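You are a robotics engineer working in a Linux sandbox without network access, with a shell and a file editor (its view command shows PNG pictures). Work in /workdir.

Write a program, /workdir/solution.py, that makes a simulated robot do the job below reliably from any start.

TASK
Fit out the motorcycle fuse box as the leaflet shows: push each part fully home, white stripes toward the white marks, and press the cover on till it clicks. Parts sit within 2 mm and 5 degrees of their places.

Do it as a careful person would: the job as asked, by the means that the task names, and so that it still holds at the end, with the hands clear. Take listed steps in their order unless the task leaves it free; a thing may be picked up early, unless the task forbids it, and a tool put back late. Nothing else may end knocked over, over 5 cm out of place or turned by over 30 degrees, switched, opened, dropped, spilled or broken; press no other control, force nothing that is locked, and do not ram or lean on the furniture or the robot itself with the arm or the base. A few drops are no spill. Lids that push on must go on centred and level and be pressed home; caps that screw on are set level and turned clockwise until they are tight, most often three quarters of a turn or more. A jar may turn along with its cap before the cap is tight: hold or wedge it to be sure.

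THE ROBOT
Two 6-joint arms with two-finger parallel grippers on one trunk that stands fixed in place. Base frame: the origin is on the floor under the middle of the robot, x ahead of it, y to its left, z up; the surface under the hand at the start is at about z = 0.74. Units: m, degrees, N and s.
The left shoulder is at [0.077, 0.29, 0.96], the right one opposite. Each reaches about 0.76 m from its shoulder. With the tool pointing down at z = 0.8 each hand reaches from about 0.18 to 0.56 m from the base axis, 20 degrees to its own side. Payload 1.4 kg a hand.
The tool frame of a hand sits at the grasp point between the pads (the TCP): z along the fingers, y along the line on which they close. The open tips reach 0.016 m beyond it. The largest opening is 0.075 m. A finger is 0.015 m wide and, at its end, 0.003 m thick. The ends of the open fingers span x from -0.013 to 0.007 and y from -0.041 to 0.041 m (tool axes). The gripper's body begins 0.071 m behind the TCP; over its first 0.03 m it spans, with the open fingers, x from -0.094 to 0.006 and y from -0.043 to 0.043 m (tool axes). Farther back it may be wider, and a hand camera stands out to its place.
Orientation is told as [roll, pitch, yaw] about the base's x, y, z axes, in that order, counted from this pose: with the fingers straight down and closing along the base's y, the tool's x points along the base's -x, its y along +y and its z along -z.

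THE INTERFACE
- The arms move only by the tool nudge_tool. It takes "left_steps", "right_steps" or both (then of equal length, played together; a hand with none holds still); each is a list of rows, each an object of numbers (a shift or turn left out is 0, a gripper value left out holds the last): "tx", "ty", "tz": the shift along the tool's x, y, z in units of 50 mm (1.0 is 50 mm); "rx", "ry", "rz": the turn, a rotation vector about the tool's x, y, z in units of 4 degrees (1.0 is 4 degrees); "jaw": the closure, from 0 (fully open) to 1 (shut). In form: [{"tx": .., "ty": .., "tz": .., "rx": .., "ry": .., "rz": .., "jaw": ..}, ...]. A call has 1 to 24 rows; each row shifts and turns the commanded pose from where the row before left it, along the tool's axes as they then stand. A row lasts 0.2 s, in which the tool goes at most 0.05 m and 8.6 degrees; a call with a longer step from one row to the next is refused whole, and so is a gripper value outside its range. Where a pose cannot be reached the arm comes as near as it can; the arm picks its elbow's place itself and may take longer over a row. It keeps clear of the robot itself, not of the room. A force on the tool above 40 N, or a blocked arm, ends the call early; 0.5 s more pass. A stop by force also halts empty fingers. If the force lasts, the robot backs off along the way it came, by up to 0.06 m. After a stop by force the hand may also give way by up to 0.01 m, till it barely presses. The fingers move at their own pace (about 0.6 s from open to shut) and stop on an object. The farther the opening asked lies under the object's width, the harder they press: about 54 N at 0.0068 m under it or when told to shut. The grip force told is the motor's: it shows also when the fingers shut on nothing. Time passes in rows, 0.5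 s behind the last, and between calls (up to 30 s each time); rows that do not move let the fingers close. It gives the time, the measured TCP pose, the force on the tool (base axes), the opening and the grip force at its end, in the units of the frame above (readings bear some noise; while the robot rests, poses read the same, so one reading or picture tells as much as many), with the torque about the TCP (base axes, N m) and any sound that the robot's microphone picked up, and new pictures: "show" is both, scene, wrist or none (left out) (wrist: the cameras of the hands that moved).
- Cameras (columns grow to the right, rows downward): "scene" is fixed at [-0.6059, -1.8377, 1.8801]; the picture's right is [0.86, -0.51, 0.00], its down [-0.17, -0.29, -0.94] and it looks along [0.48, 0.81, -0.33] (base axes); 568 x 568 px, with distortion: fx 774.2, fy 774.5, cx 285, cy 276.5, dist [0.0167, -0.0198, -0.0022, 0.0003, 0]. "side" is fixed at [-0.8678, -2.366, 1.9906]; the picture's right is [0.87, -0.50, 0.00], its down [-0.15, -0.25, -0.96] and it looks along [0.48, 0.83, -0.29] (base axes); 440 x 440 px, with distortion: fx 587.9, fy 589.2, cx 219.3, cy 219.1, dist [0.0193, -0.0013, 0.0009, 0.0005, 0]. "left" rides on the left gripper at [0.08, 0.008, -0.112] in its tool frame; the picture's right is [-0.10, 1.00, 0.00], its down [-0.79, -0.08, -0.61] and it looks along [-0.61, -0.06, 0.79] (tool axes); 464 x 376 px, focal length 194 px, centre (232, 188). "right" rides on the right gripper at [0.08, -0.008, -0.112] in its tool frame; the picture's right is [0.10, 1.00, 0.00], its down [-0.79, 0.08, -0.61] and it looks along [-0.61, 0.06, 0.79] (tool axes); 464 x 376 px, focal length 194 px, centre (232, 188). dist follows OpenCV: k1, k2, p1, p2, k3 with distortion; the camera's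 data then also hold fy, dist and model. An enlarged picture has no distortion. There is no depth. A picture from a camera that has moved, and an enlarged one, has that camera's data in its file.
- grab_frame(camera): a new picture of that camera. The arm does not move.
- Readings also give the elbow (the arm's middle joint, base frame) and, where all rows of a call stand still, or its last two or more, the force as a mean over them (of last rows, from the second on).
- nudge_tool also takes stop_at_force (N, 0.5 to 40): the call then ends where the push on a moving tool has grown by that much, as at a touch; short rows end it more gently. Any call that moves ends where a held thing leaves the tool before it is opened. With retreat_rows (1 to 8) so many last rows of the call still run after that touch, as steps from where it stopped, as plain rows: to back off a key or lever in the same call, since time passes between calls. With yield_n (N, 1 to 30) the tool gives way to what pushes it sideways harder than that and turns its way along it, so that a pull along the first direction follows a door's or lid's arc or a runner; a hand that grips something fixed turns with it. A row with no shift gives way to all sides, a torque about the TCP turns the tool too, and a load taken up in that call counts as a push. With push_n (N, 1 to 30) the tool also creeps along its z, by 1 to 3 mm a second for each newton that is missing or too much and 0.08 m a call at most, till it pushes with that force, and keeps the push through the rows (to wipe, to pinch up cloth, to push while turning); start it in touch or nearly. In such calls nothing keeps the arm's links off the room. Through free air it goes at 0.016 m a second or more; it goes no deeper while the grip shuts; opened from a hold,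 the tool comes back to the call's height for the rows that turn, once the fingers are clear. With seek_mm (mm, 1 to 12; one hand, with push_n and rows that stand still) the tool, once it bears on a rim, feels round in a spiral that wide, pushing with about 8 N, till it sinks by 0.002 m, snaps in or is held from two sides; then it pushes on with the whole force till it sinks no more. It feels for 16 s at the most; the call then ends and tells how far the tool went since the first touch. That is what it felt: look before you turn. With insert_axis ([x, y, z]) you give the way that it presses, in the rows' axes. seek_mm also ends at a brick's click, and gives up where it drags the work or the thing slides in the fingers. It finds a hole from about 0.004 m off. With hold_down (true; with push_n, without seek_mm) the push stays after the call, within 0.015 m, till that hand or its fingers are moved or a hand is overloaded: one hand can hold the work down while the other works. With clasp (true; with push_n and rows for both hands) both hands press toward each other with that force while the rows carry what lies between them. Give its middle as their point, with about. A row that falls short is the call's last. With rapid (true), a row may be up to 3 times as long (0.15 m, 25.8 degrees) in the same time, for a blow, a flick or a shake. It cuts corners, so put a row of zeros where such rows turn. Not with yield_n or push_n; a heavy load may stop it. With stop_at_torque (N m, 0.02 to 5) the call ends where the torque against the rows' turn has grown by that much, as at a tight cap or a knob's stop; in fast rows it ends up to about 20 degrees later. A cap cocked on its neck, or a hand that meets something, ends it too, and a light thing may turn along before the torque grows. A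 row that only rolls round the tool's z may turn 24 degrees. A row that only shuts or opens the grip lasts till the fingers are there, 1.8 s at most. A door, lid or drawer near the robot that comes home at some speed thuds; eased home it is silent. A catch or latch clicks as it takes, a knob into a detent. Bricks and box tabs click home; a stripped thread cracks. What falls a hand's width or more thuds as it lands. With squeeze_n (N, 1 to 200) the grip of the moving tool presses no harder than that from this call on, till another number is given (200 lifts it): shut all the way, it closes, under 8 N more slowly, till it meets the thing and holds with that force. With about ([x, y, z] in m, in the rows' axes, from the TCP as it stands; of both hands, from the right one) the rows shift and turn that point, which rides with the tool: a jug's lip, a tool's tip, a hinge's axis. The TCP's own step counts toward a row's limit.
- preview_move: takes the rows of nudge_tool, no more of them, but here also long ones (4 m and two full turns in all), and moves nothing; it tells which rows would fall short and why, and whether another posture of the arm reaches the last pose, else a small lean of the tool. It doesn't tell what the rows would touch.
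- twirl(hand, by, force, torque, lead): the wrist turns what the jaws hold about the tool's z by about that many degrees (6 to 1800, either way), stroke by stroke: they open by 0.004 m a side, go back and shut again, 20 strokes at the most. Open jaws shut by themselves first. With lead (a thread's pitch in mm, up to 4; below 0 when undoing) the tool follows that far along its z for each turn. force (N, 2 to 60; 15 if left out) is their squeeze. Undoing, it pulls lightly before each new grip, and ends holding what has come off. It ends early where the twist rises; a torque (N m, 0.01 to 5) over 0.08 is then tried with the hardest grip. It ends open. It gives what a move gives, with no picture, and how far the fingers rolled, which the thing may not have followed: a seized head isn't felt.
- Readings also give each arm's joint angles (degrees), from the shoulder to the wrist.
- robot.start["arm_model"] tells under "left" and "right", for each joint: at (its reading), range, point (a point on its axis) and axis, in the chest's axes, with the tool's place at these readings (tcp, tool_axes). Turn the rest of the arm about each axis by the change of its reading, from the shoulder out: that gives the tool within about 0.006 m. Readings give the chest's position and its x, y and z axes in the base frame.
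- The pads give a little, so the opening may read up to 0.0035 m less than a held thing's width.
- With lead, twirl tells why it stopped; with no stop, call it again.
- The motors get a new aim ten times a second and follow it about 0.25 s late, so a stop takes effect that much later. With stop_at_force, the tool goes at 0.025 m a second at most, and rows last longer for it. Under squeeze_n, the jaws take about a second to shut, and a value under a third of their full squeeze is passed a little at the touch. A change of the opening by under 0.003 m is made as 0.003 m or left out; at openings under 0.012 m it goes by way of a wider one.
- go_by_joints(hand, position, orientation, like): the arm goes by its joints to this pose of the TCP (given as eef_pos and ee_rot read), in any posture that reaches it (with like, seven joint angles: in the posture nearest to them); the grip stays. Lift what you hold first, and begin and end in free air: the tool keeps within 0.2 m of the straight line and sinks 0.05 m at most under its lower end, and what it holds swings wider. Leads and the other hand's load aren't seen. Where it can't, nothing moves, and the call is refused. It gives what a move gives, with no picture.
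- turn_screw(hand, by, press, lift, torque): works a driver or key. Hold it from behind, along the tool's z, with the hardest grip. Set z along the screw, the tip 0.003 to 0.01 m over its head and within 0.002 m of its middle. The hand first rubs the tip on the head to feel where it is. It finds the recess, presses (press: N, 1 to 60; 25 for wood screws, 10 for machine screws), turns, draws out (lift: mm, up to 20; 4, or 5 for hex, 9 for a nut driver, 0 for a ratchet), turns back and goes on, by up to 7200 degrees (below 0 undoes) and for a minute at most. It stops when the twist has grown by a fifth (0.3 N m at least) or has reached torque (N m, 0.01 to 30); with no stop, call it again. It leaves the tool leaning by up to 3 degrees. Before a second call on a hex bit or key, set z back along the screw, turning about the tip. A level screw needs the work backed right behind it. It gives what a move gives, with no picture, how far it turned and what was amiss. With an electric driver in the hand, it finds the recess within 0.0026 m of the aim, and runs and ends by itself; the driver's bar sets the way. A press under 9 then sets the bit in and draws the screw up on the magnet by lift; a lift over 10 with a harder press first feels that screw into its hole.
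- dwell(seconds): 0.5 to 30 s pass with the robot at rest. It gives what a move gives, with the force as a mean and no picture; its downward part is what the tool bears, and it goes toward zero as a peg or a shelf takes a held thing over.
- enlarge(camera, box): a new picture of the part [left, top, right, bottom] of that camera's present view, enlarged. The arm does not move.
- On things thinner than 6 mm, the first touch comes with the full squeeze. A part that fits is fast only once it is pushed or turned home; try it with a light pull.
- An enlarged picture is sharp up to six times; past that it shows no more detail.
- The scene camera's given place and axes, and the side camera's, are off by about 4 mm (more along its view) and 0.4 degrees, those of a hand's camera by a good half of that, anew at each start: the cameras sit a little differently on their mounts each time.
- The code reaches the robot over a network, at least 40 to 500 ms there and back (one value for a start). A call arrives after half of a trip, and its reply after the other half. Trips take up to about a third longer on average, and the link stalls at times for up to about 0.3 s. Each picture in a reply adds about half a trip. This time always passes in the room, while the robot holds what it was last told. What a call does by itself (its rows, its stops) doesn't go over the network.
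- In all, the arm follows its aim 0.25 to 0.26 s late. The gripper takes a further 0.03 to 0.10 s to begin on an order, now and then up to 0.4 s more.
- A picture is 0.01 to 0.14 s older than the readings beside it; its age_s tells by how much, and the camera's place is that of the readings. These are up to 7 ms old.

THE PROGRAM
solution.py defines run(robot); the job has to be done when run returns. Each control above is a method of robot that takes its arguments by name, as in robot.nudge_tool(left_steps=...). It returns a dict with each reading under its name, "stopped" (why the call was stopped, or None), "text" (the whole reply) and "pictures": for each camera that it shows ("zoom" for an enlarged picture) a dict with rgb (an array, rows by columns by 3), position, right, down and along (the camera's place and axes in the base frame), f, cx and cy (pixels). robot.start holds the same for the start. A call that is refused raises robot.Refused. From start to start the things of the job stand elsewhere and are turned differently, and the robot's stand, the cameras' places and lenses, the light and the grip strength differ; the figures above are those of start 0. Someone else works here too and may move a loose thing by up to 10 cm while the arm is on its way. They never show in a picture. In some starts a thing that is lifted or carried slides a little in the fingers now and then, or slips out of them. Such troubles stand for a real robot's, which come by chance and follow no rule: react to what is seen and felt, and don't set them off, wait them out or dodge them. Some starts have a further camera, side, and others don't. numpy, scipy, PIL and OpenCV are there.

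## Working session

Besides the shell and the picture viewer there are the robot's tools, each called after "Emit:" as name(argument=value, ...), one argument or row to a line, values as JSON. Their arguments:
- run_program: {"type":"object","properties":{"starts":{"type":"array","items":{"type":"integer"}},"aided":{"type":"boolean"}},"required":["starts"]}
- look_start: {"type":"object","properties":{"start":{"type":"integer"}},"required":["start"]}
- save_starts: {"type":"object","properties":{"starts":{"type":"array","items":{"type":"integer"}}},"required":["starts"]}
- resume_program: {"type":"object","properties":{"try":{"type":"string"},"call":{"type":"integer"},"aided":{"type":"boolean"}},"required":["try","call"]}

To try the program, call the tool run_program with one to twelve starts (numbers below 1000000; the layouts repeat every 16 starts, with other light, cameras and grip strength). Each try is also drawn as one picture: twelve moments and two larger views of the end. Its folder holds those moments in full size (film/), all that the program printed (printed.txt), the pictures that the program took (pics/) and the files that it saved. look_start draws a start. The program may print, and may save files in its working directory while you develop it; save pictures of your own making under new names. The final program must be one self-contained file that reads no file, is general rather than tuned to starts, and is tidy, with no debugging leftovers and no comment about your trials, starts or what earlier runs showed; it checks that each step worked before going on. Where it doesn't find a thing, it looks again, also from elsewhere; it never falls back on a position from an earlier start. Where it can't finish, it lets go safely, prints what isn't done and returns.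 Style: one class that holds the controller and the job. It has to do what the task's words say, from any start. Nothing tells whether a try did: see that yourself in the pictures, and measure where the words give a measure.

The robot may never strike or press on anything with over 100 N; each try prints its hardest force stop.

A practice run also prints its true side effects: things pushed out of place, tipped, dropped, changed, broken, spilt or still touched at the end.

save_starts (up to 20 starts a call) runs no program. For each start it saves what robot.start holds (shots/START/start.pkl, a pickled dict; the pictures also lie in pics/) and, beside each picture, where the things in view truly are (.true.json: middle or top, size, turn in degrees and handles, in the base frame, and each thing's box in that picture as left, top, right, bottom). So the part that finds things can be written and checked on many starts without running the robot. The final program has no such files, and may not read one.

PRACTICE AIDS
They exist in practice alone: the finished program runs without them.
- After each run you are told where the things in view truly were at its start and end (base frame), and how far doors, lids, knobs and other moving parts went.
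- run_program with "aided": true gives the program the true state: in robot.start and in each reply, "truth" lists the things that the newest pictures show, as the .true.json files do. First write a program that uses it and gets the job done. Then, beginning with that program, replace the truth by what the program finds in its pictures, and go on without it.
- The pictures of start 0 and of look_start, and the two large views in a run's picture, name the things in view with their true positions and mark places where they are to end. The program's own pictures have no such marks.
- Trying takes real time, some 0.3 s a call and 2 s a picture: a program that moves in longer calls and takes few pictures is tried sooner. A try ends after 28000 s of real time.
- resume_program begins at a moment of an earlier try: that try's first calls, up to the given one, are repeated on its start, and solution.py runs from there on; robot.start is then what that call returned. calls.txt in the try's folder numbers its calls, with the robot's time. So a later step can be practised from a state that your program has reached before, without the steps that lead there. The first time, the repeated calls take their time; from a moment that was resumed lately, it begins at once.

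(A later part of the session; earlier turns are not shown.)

```bash
cd /workdir; ./mk dev/dbg.py dev/e20.py; cat src/h_move.py src/j_track.py
```

```text
    # ------------------------------------------------------------ keeping clear

    def obstacles(self, hand, *without):
        """What a hand and its load must keep clear of."""
        return self.things(hand, hand.load, *without) + self.furniture

    def clearance(self, hand, place, things, opening=None):
        return (room(self.gripper(hand, opening), place, things) - HAND_MARGINS).min()

    def forearm(self, hand, links):
        """Points along an arm from its elbow to its wrist."""
        points = apply(hand.base, arm_chain(hand.side, links + hand.zeros)[1])
        return np.vstack([np.linspace(points[2], points[3], 6), points[4]])

    def arms_apart(self, hand, links, other_links):
        """How far the two arms' links are from each other and from the opposite hand."""
        arms, least = (self.forearm(hand, links), self.forearm(self.other(hand), other_links)), 1.0
        for own, tool in zip(arms, (self.tool(self.other(hand), other_links), self.tool(hand, links))):
            balls = apply(tool, np.array([(0, 0, -30), (-44, 0, -70), (-44, 0, -140), (80, 0, -120)]) * MM)
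            least = min(least, np.linalg.norm(own[:, None] - balls, axis=2).min() - 0.09)
        return min(least, np.linalg.norm(arms[0][:, None] - arms[1], axis=2).min() - 0.09)

    def path_clearance(self, hand, path, things, opening, enough):
        least = 1.0
        for start, end in zip(path, path[1:]):
            for links in np.linspace(start, end, 2 + int(np.abs(end - start) @ [36, 36, 30, 20, 16, 10])):
                tool = self.tool(hand, links)
                least = min(least, self.clearance(hand, tool, things, opening),
                            self.arms_apart(hand, links, self.other(hand).links))
                if hand.load:
                    least = min(least, room(hand.load.shape, tool @ hand.grasp, things).min())
                if least < enough:
                    return least
        return least

    def route(self, hand, goal, opening):
        """Joint angles on a way through free air to these, over the things on the table; or None."""
        start, widest = hand.links, max(self.opening(hand), opening or 0)
        things = self.obstacles(hand) + [LOW_AIR]
        ends = min(self.path_clearance(hand, [links, links], things, widest, -1) for links in (start, goal))

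        def raised(links, height):
            lifted = shifted(self.tool(hand, links), height * EZ)
            if self.spare(hand, lifted) > 2 * DEG:
                return self.links_for(hand, lifted)
            return links - np.array([0, 1.7, 0, 0, 0, 0]) * height

        routes = [[start, goal]]
        for height in (0.04, 0.09, 0.15):
            first, last = raised(start, height), raised(goal, height)
            routes += [[start, raised((start + goal) / 2, height), goal], [start, first, last, goal]]
        for height in (0.04, 0.12):
            first, last = raised(start, height), raised(goal, height)
            drawn_in = [np.r_[links[0], PARKED[1:4], links[4:]] for links in (start, goal)]
            routes += [[start, first, np.r_[first[:4], last[4:]], last, goal],
                       [start, first, np.r_[last[:4], first[4:]], last, goal], [start, first, *drawn_in, last, goal]]
        for need in (min(15 * MM, ends - 2 * MM), min(6 * MM, ends - 4 * MM)):
            for route in routes:
                if self.path_clearance(hand, route, things, widest, need) >= need and self.allowed(hand, route[1:]):
                    return route[1:]
        return None

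    def follow(self, hand, route, opening):
        self.command(hand, self.aims_along(hand, route), None if opening is None else jaw_for(opening))

    def travel(self, hand, goal, opening=None):
        """Takes a hand through free air to a pose or to joint angles."""
        goal = goal if goal.ndim == 1 else self.links_for(hand, goal)
        route = np.isfinite(goal).all() and self.route(hand, goal, opening)
        if not route:
            raise Trouble("there is no free way")
        self.follow(hand, route, opening)

    def park(self, hand):
        parked = PARKED * [hand.side, 1, 1, 1, 1, 1]
        if np.abs(hand.links - parked).max() > 3 * DEG:
            self.travel(hand, parked)

    def viewpoints(self, hand, point, distances):
        """Reachable tool poses from which the camera sees a point beyond the fingertips."""
        poses = []
        aside = inverse(hand.eye @ pose(turn(24 * DEG * EX)))
        for steep, bearing, roll in itertools.product((10, 25, 40, 52, 64), range(0, 360, 20), range(0, 360, 30)):
            rotation = turn(bearing * DEG * EZ) @ turn((180 - steep) * DEG * EY) @ turn(roll * DEG * EZ)
            poses += [pose(rotation, point - distance * rotation[:, 2]) @ aside for distance in distances]
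        poses = np.array(poses)
        return poses[self.spare(hand, poses) > 8 * DEG]

    def go_to_first(self, hand, poses, opening=None):
        """Travels to the first of these poses that is free and has a free way. Tells whether there was one."""
        things, barred = self.obstacles(hand) + [LOW_AIR], []
        for place in poses:
            links = self.links_for(hand, place)
            if (all(np.abs(links - other).max() > 20 * DEG for other in barred)
                    and self.path_clearance(hand, [links, links], things, opening, 0) > 15 * MM):
                route = self.route(hand, links, opening)
                if route:
                    self.follow(hand, route, opening)
                    return True
                barred.append(links)
                if len(barred) == 4:
                    break
        return False

    # ------------------------------------------------------------ finding the box

    def find_box(self, hand):
        """Finds the box in a wide view, and learns what colour the table has for this camera."""
        for pitch, y, turns in ((25, 0.05, (0,)), (25, 0.2, range(-30, 31, 6)), (10, -0.1, range(-30, 31, 6))):
            self.travel(hand, pose(turn(-pitch * DEG * EY) @ FINGERS_DOWN, (0.36, y * hand.side, 1.0)))
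            view = self.look(hand)
            view.blockers = view.hands
            near = np.array(list(itertools.product(np.arange(0.3, 0.46, 0.01), np.arange(-0.3, 0.3, 0.01), [TABLE])))
            pixels = project(view, near)[0]
            hand.table = np.median(sample(view.rgb, pixels[None, inside(view, pixels)])[0], axis=0)
            places = [pose(turn(angle * DEG * EZ), (x, y, TABLE)) for angle in turns
                      for x in np.arange(0.46, 0.7, 0.04) for y in np.arange(-0.32, 0.33, 0.04)]
            found = sorted((slide_search(self.box.shape, place, view, 14, 1) for place in places), key=lambda f: -f[0])
            fit = max((fit_edges(self.box.shape, place, [view], belief(20, 4), reaches=(4, 3, 2, 2), spacing=3)
                       for _, place in found[:8]), key=evidence)
            if fit.support > 0.55 and fit.count > 100:
                if self.box.pose is None:
                    heading = np.arctan2(fit.pose[1, 0], fit.pose[0, 0])
                    self.box.pose = pose(turn(heading * EZ), (*fit.pose[:2, 3], TABLE))
                self.learn_arm(hand, fit)
                return
        raise Trouble("the fuse box was not found")

    def find_leaflet(self, hand):
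        """Finds the leaflet's board behind the box, to keep clear of it."""
        views = []
        for y in (0.15, 0.0, 0.3):
            self.travel(hand, pose(turn(-42 * DEG * EY) @ FINGERS_DOWN, (0.42, self.box.pose[1, 3] + y, 1.02)))
            views.append(self.look(hand))
            views[-1].blockers = self.things()
            places = [self.box.pose @ pose(turn(angle * DEG * EZ), (x, y, 0)) for angle in range(-12, 13, 4)
                      for x in np.arange(0.11, 0.28, 0.02) for y in np.arange(-0.1, 0.32, 0.03)]
            found = sorted((slide_search(self.leaflet.shape, place, views[-1], 8, 2) for place in places),
                           key=lambda f: -f[0])
            fit = max((fit_edges(self.leaflet.shape, place, views, belief((15, 15, 2), (0.5, 0.5, 3)),
                                 pose(place[:3, :3], (*place[:2, 3], TABLE))) for _, place in found[:12]), key=evidence)
            if fit.support > 0.55 and fit.count > 60:
                break
        self.leaflet.pose = fit.pose

    def calibrate(self, hand):
        """Looks at the box from postures that differ widely, to learn the arm's errors."""
        middle, visited, seen = apply(self.box.pose, (0, 0, 0.03)), [hand.links], 0
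        for _ in range(12):
            poses = self.viewpoints(hand, middle, (0.22, 0.3))
            poses = poses[poses[:, 2, 3] > TABLE + 0.13]
            novelty = np.linalg.norm(self.links_for(hand, poses)[:, None] - visited, axis=2).min(axis=1)
            if not self.go_to_first(hand, poses[np.argsort(-novelty if seen else novelty)], 0.075):
                break
            visited.append(hand.links)
            seen += bool(self.sight_box(hand, self.look(hand, middle, 0.28), 0.035 if seen < 2 else 0.012))
            if seen == 6:
                return
        if seen < 3:
            raise Trouble("the fuse box could not be measured")

    # ------------------------------------------------------------ measuring parts

    def close_up(self, hand, part, place, margin=0.045):
        view = self.look(hand, apply(place, part.shape.middle), 2 * part.shape.radius + margin)
        view.blockers = self.things(part)
        return view

    def refit(self, part, place, view, prior, doubt, starts=None):
        """Fits a part that lies within doubt metres of a pose, across the line of sight."""
        scale = view.f / np.linalg.norm(place[:3, 3] - view.camera[:3, 3])
        found = sorted((slide_search(part.shape, start, view, doubt * scale, 3) for start in starts or [place]),
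                       key=lambda f: -f[0])
        return max((fit_edges(part.shape, start, [view], prior, place, (8, 6, 4, 3, 2, 2), 4)
                    for start in [place] + [start for _, start in found[:4]]), key=evidence)

    def track(self, hand, part, place, prior, doubt, sure=True):
        """The pose of a part that should lie near this one, as a hand's camera sees it."""
        fit = self.refit(part, place, self.close_up(hand, part, place), prior, doubt)
        if convincing(part, fit):
            return fit.pose
        if sure:
            raise Trouble("the part is not where it was")
        return place

    def still_holds(self, hand):
        return self.opening(hand) > max(0.4 * hand.width, hand.width - 5.5 * MM)

    def check_grasp(self, hand):
        """Measures how the part lies in the fingers, where it may have slid or turned."""
        part, tool = hand.load, self.tool(hand)
        if not self.still_holds(hand):
            raise Trouble("the part has left the fingers")
        place = self.place_of(part)
        view = self.close_up(hand, part, place)
        fit = self.refit(part, place, view, belief((2, 0.5, 2), (1.5, 6, 1.5), tool), 4 * MM)
        if not convincing(part, fit):
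            pivot = pose(None, apply(place, part.shape.middle))
            starts = [pivot @ pose(turn(tool[:3, 1] * a * DEG)) @ inverse(pivot) @ place for a in range(-60, 61, 10)]
            fit = self.refit(part, place, view, belief((6, 0.7, 6), (3, 30, 3), tool), 12 * MM, starts)
        if convincing(part, fit):
            hand.grasp = inverse(tool) @ fit.pose
        return convincing(part, fit)

    def watch(self, hand, part, seat):
        """Puts a hand where its camera sees the part go into this seat, from another side than the first hand."""
        worker = self.other(hand)
        above = shifted(seat, (2 * MM - part.shape.corners[:, 2].min()) * EZ)
        tool = above @ inverse(worker.grasp)
        point, own = seat[:3, 3] + 0.01 * EZ, (tool @ worker.eye)[:3, 3]
        poses = self.viewpoints(hand, point, (0.19, 0.24))
        poses = poses[np.linalg.norm(poses[:, :3, 3] - tool[:3, 3], axis=1) > 0.06]
        eyes = (poses @ hand.eye)[:, :3, 3]
        things = self.things(part, *self.hands) + [(self.gripper(worker), tool)]
        marks = apply(above, np.vstack([part.shape.corners[::3], part.shape.corners[::5] * (1, 1, 0)]))
        merits = {}
        for eye in eyes:
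            key = tuple(np.round(eye, 4))
            if key not in merits:
                way = unit(eye - point)
                merits[key] = (np.linalg.norm(np.cross(way, unit(own - point))) - 2 * abs(way[2] - 0.62)
                               - 2 * hidden_by(things, eye, marks).mean() - 3 * np.linalg.norm(eye - point))
        merit = np.array([merits[tuple(np.round(eye, 4))] for eye in eyes]) - self.strain(hand, poses)
        things += self.furniture + [LOW_AIR, (self.gripper(worker), shifted(tool, RISE * EZ))]
        worker_links = self.links_for(worker, tool)
        free = (place for place in poses[np.argsort(-merit)[:200]]
                if self.clearance(hand, place, things, 0.075) > 20 * MM
                and self.arms_apart(hand, self.links_for(hand, place), worker_links) > 0.015)
        return self.go_to_first(hand, free, 0.075)

    def place_over_box(self, part, hands, leeway=0.0):
        """Where a part is over the box, up to leeway higher than thought, as cameras see both at once; or None."""
        place, found = self.place_of(part), None
        spread = (1.5, 1.5, 1.5 + leeway / MM)
        info = belief(spread, 1.5)
        for hand in hands:
            view = self.look(hand, place[:3, 3], 2 * part.shape.radius + 0.07)
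            view.blockers = self.things(self.box)
            box = fit_edges(self.box.shape, self.box.pose, [view], belief(1.5, 0.2), reaches=(12, 8, 6, 4, 3, 2, 2))
            doubt = 1.2
            if box.support > 0.6 and box.count > 30:
                view.camera, doubt = self.box.pose @ inverse(box.pose) @ view.camera, 0.25
            view.blockers = self.things(part)
            starts = [shifted(place, rise * EZ) for rise in np.arange(0, leeway + MM, 3 * MM)]
            fit = self.refit(part, place, view, belief(spread, 2), 3 * MM, starts)
            if convincing(part, fit):
                seen = np.linalg.inv(np.linalg.inv(fit.info) + np.linalg.inv(belief(doubt, 0.4)))
                sight_line = unit(place[:3, 3] - view.camera[:3, 3])
                along = np.r_[sight_line, 0, 0, 0] * 1.5 * MM
                seen = np.linalg.inv(np.linalg.inv(seen) + np.outer(along, along))
                info = info + seen
                found = place = nudged(place, np.linalg.solve(info, seen @ twist_to(place, fit.pose)))
        return found

    def measure_over(self, hand, goal, cameras, leeway=0.0):
        """Measures the held part over the box. Gives the twist from a goal to the part."""
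        place = self.place_over_box(hand.load, cameras, leeway)
        if place is not None:
            hand.grasp = inverse(self.tool(hand)) @ place
        elif not self.check_grasp(hand):
            raise Trouble("the part is not seen in the fingers")
        return twist_to(goal, self.place_of(hand.load))
```

```bash
cd /workdir; cat src/j_survey.py
```

```text
    # ------------------------------------------------------------ finding the loose things

    def overlook(self, point, distances, earlier=()):
        """Takes a camera to where it sees a point from above, and from another side than the earlier views."""
        hand = self.hands[int(point[1] < 0)]
        self.park(self.other(hand))
        poses = self.viewpoints(hand, point, distances)
        eyes = (poses @ hand.eye)[:, :3, 3]
        ways = unit(eyes - point)
        merit = (np.minimum(ways[:, 2], 0.92) - 0.2 * self.strain(hand, poses) - np.linalg.norm(eyes - point, axis=1)
                 - 0.05 * np.abs(self.links_for(hand, poses) - hand.links).max(axis=1))
        for view in earlier:
            merit += np.minimum(np.linalg.norm(ways - unit(view.camera[:3, 3] - point), axis=1), 0.7)
        things = self.things(*self.hands) + self.furniture
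        clear = (poses[k] for k in np.argsort(-merit)[:300] if poses[k, 2, 3] > TABLE + 0.09
                 and not hidden_by(things, eyes[k], np.array([point + 0.02 * unit(eyes[k] - point)]))[0])
        return hand if self.go_to_first(hand, clear, 0.075) else None

    def on_table(self, points, box_too=False):
        """Which points lie over the working part of the table, before the leaflet."""
        x, y = np.moveaxis(apply(inverse(self.box.pose), points)[..., :2], -1, 0)
        behind, aside = np.moveaxis(apply(inverse(self.leaflet.pose), points)[..., :2], -1, 0)
        return ((points[..., 0] > 0.22) & (np.abs(y) < 0.55) & (x < 0.24) & ((behind < 0) | (np.abs(aside) > 0.21))
                & (box_too | (np.abs(x) > 0.085) | (np.abs(y) > 0.105)))

    def loose(self):
        """The things that lie about on the table, the large ones first."""
        things = [thing for thing in self.holders + self.parts if not thing.home and not self.holder_of(thing)]
        return sorted(things, key=lambda thing: (thing.kind == "flasher", -thing.shape.radius))

    def forget(self, thing):
        if self.place_of(thing) is not None:
            thing.last_seen = np.r_[apply(self.place_of(thing), thing.middle)[:2], TABLE]
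        thing.pose = None

    def leads(self, view, thing):
        """Places where a view shows the thing's paint, in a patch wide enough, that no known thing explains."""
        grey = thing.paint in GREYS
        known = [other for other in self.holders + self.parts if grey or other.paint == thing.paint]
        known = [other for other in known + [self.leaflet] + [self.box] * grey if other is not thing]
        covers = [(other.shape, other.pose) for other in known if other.pose is not None]
        covered = silhouettes(view, covers + view.hands + self.furniture[2:]).astype(np.uint8)
        shown = painted(view, thing.paint) & (cv2.dilate(covered, np.ones((3, 3))) == 0)
        sizes, step = np.sort(np.ptp(thing.body, axis=0)), 1.5 * MM
        ground = np.stack(np.broadcast_arrays(np.arange(0.2, 0.86, step)[:, None], np.arange(-0.68, 0.62, step),
                                              TABLE + 0.7 * sizes[0]), axis=-1)
        pixels, depths = project(view, ground)
        shown = sample(shown.astype(np.float32), pixels / 2 - 0.25) * (inside(view, pixels) & (abs(depths - 0.28) < 0.23))
        window = int(min(0.7 * sizes[1], 0.06) / step)
        count, labels = cv2.connectedComponents(np.uint8(cv2.blur(shown, (window, window)) > (0.72 if grey else 0.5)))
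        patches = sorted((ground[labels == k] for k in range(1, count)), key=len, reverse=True)
        points = [patch.mean(axis=0) for patch in patches if len(patch) < 3 * sizes[1] * sizes[2] / step ** 2]
        return [point for point in points if self.on_table(point, not grey)]

    def guesses(self, thing, view, point, at_rest):
        """Poses in which a thing would show at a point: lying on what is there, or else turned any way."""
        pixel, levels = project(view, point)[0], [0]
        for under, level in [(self.box, 22), (self.box, SOCKET_TOP)] + [(holder, 16) for holder in self.holders]:
            if under.pose is not None and under is not thing:
                local = apply(inverse(under.pose), at_height(view, pixel, TABLE + (level + 10) * MM))
                levels += [level] * bool((np.abs(local[:2]) < under.shape.corners[:, :2].max(axis=0)).all())
        if at_rest:
            yaws = np.arange(0, 360, 30 if thing.kind == "flasher" else 15) * DEG
            rests = [(resting(thing, up, yaw), level) for up in resting_axes(thing) for yaw in yaws for level in levels]
            rests += [(pose(turn(yaw * EZ)), level) for yaw in yaws for level in levels[1:]]
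        else:
            rests = [(pose(rotation, -(thing.shape.corners @ rotation[2]).min() * EZ), levels[-1] / 2)
                     for rotation in TURNS[:900]]
        middles = [apply(rest, thing.middle) for rest, _ in rests]
        return [shifted(rest, at_height(view, pixel, TABLE + level * MM + middle[2]) - middle)
                for (rest, level), middle in zip(rests, middles)]

    def search(self, thing, view, point):
        """Unlike fits of a thing that shows near a point, the best first."""
        points = [lead for lead in self.leads(view, thing) if np.linalg.norm(lead - point) < 0.6 * thing.shape.radius + 0.012]
        point, fits = (points or [point])[0], []
        reach = (0.25 * thing.shape.radius + 7 * MM) * view.f / np.linalg.norm(point - view.camera[:3, 3])
        for at_rest in (True, False):
            prior = belief((8, 8, 3), 15 if thing.kind == "flasher" else (3, 3, 10)) if at_rest else belief(10, 15)
            if thing.shape.radius > 0.05:
                prior = belief((8, 8, 0.4), (0.2, 0.2, 10))
            found = sorted((slide_search(thing.shape, place, view, reach, 4)
                            for place in self.guesses(thing, view, point, at_rest)), key=lambda f: -f[0])
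            fits += [fit_edges(thing.shape, place, [view], prior, reaches=(12, 8, 6, 4, 3, 2, 2), spacing=4)
                     for _, place in found[:12 if at_rest else 24]]
            fits.sort(key=evidence, reverse=True)
            if fits[0].support > (0.55 if thing.kind == "flasher" else 0.72) or not points or thing.paint in ("slate", "clear"):
                break
        return [fit for k, fit in enumerate(fits) if not any(alike(thing, fit.pose, other.pose) for other in fits[:k])]

    def examine(self, thing, point):
        """Looks at a thing from near by, and from other sides till it is plain how it lies. Tells if it was there."""
        views, rivals, large = [], [], thing.shape.radius > 0.05
        for _ in range(3):
            hand = self.overlook(point, (0.27, 0.33) if large else (0.19, 0.24), views)
            if not hand:
                break
            view = self.look(hand, point, 0.4 if large and not views else 2 * thing.shape.radius + 0.07)
            view.blockers = self.things(thing)
            views.append(view)
            if rivals:
                fits = [(total, self.refit(thing, fit.pose, view, belief(2, 3), 5 * MM)) for total, fit in rivals[:4]]
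            else:
                fits = [(0, fit) for fit in self.search(thing, view, point)]
            fits = sorted(((total + evidence(fit), fit) for total, fit in fits), key=lambda f: -f[0])
            total, best = fits[0]
            if (best.count > 45 and best.support > LEAST_SUPPORT.get(thing.paint, 0.64) and shows_paint(view, thing, best.pose)
                    and apply(best.pose, thing.shape.corners)[:, 2].min() > TABLE - 7 * MM):
                rivals, point = fits, apply(best.pose, thing.middle)
                if len(fits) == 1 or total - fits[1][0] > 4 + 0.03 * best.count:
                    break
            elif not rivals and not any(np.linalg.norm(lead - point) < 0.06 for lead in self.leads(view, thing)):
                break
        if rivals:
            thing.pose = rivals[0][1].pose
        return bool(rivals)

    def review(self, view, refuted):
        """Checks the loose things that a wide view should show, and follows up its leads to missing ones."""
        for thing in self.loose():
            if thing.pose is not None:
                view.blockers = self.things(thing, *self.hands) + view.hands
                middle = apply(thing.pose, thing.middle)
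                pixel, depth = project(view, middle)
                if 0 < depth < 0.4 and inside(view, pixel, 12) and not hidden_by(view.blockers, view.camera[:3, 3], middle[None])[0]:
                    fit = self.refit(thing, thing.pose, view, belief(2, 2), 6 * MM)
                    if fit.support < 0.4 and not self.examine(thing, middle):
                        self.forget(thing)
        for thing in self.loose():
            for point in self.leads(view, thing)[:3] if thing.pose is None else ():
                if not any(kind == thing.kind + thing.paint and np.linalg.norm(point - place) < 0.02 for kind, place in refuted):
                    if self.examine(thing, point):
                        break
                    refuted.append((thing.kind + thing.paint, point))

    def survey(self, near, wanted=None):
        """Looks over the table patch by patch, from a point outward, till one thing or all of them are found."""
        cells = np.array(list(itertools.product(np.arange(0.25, 0.84, 0.025), np.arange(-0.6, 0.55, 0.025), [TABLE + 5 * MM])))
        cells = cells[self.on_table(cells)]
        distances, refuted = np.linalg.norm(cells[:, None] - cells, axis=2), []
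        unseen = 1 / (1 + (np.linalg.norm(cells - near, axis=1) / (0.06 if wanted else 0.3)) ** 2)
        point = near
        for _ in range(24):
            unseen[np.linalg.norm(cells - point, axis=1) < 0.04] = 0
            hand = self.overlook(point, (0.27, 0.33), self.glances[-2:] if wanted and wanted.pose is None else ())
            if hand:
                view = self.look(hand, point, 0.38)
                pixels, depths = project(view, cells)
                hidden = hidden_by(self.things(), view.camera[:3, 3], cells)
                unseen[inside(view, pixels, 16) & (depths < 0.45) & ~hidden] = 0
                self.glances.append(Record(camera=view.camera))
                self.review(view, refuted)
            if not unseen.any() or all(thing.pose is not None for thing in ([wanted] if wanted else self.loose())):
                return
            point = cells[(np.exp(-(distances / 0.1) ** 2) @ unseen * (unseen > 0)).argmax()]
```

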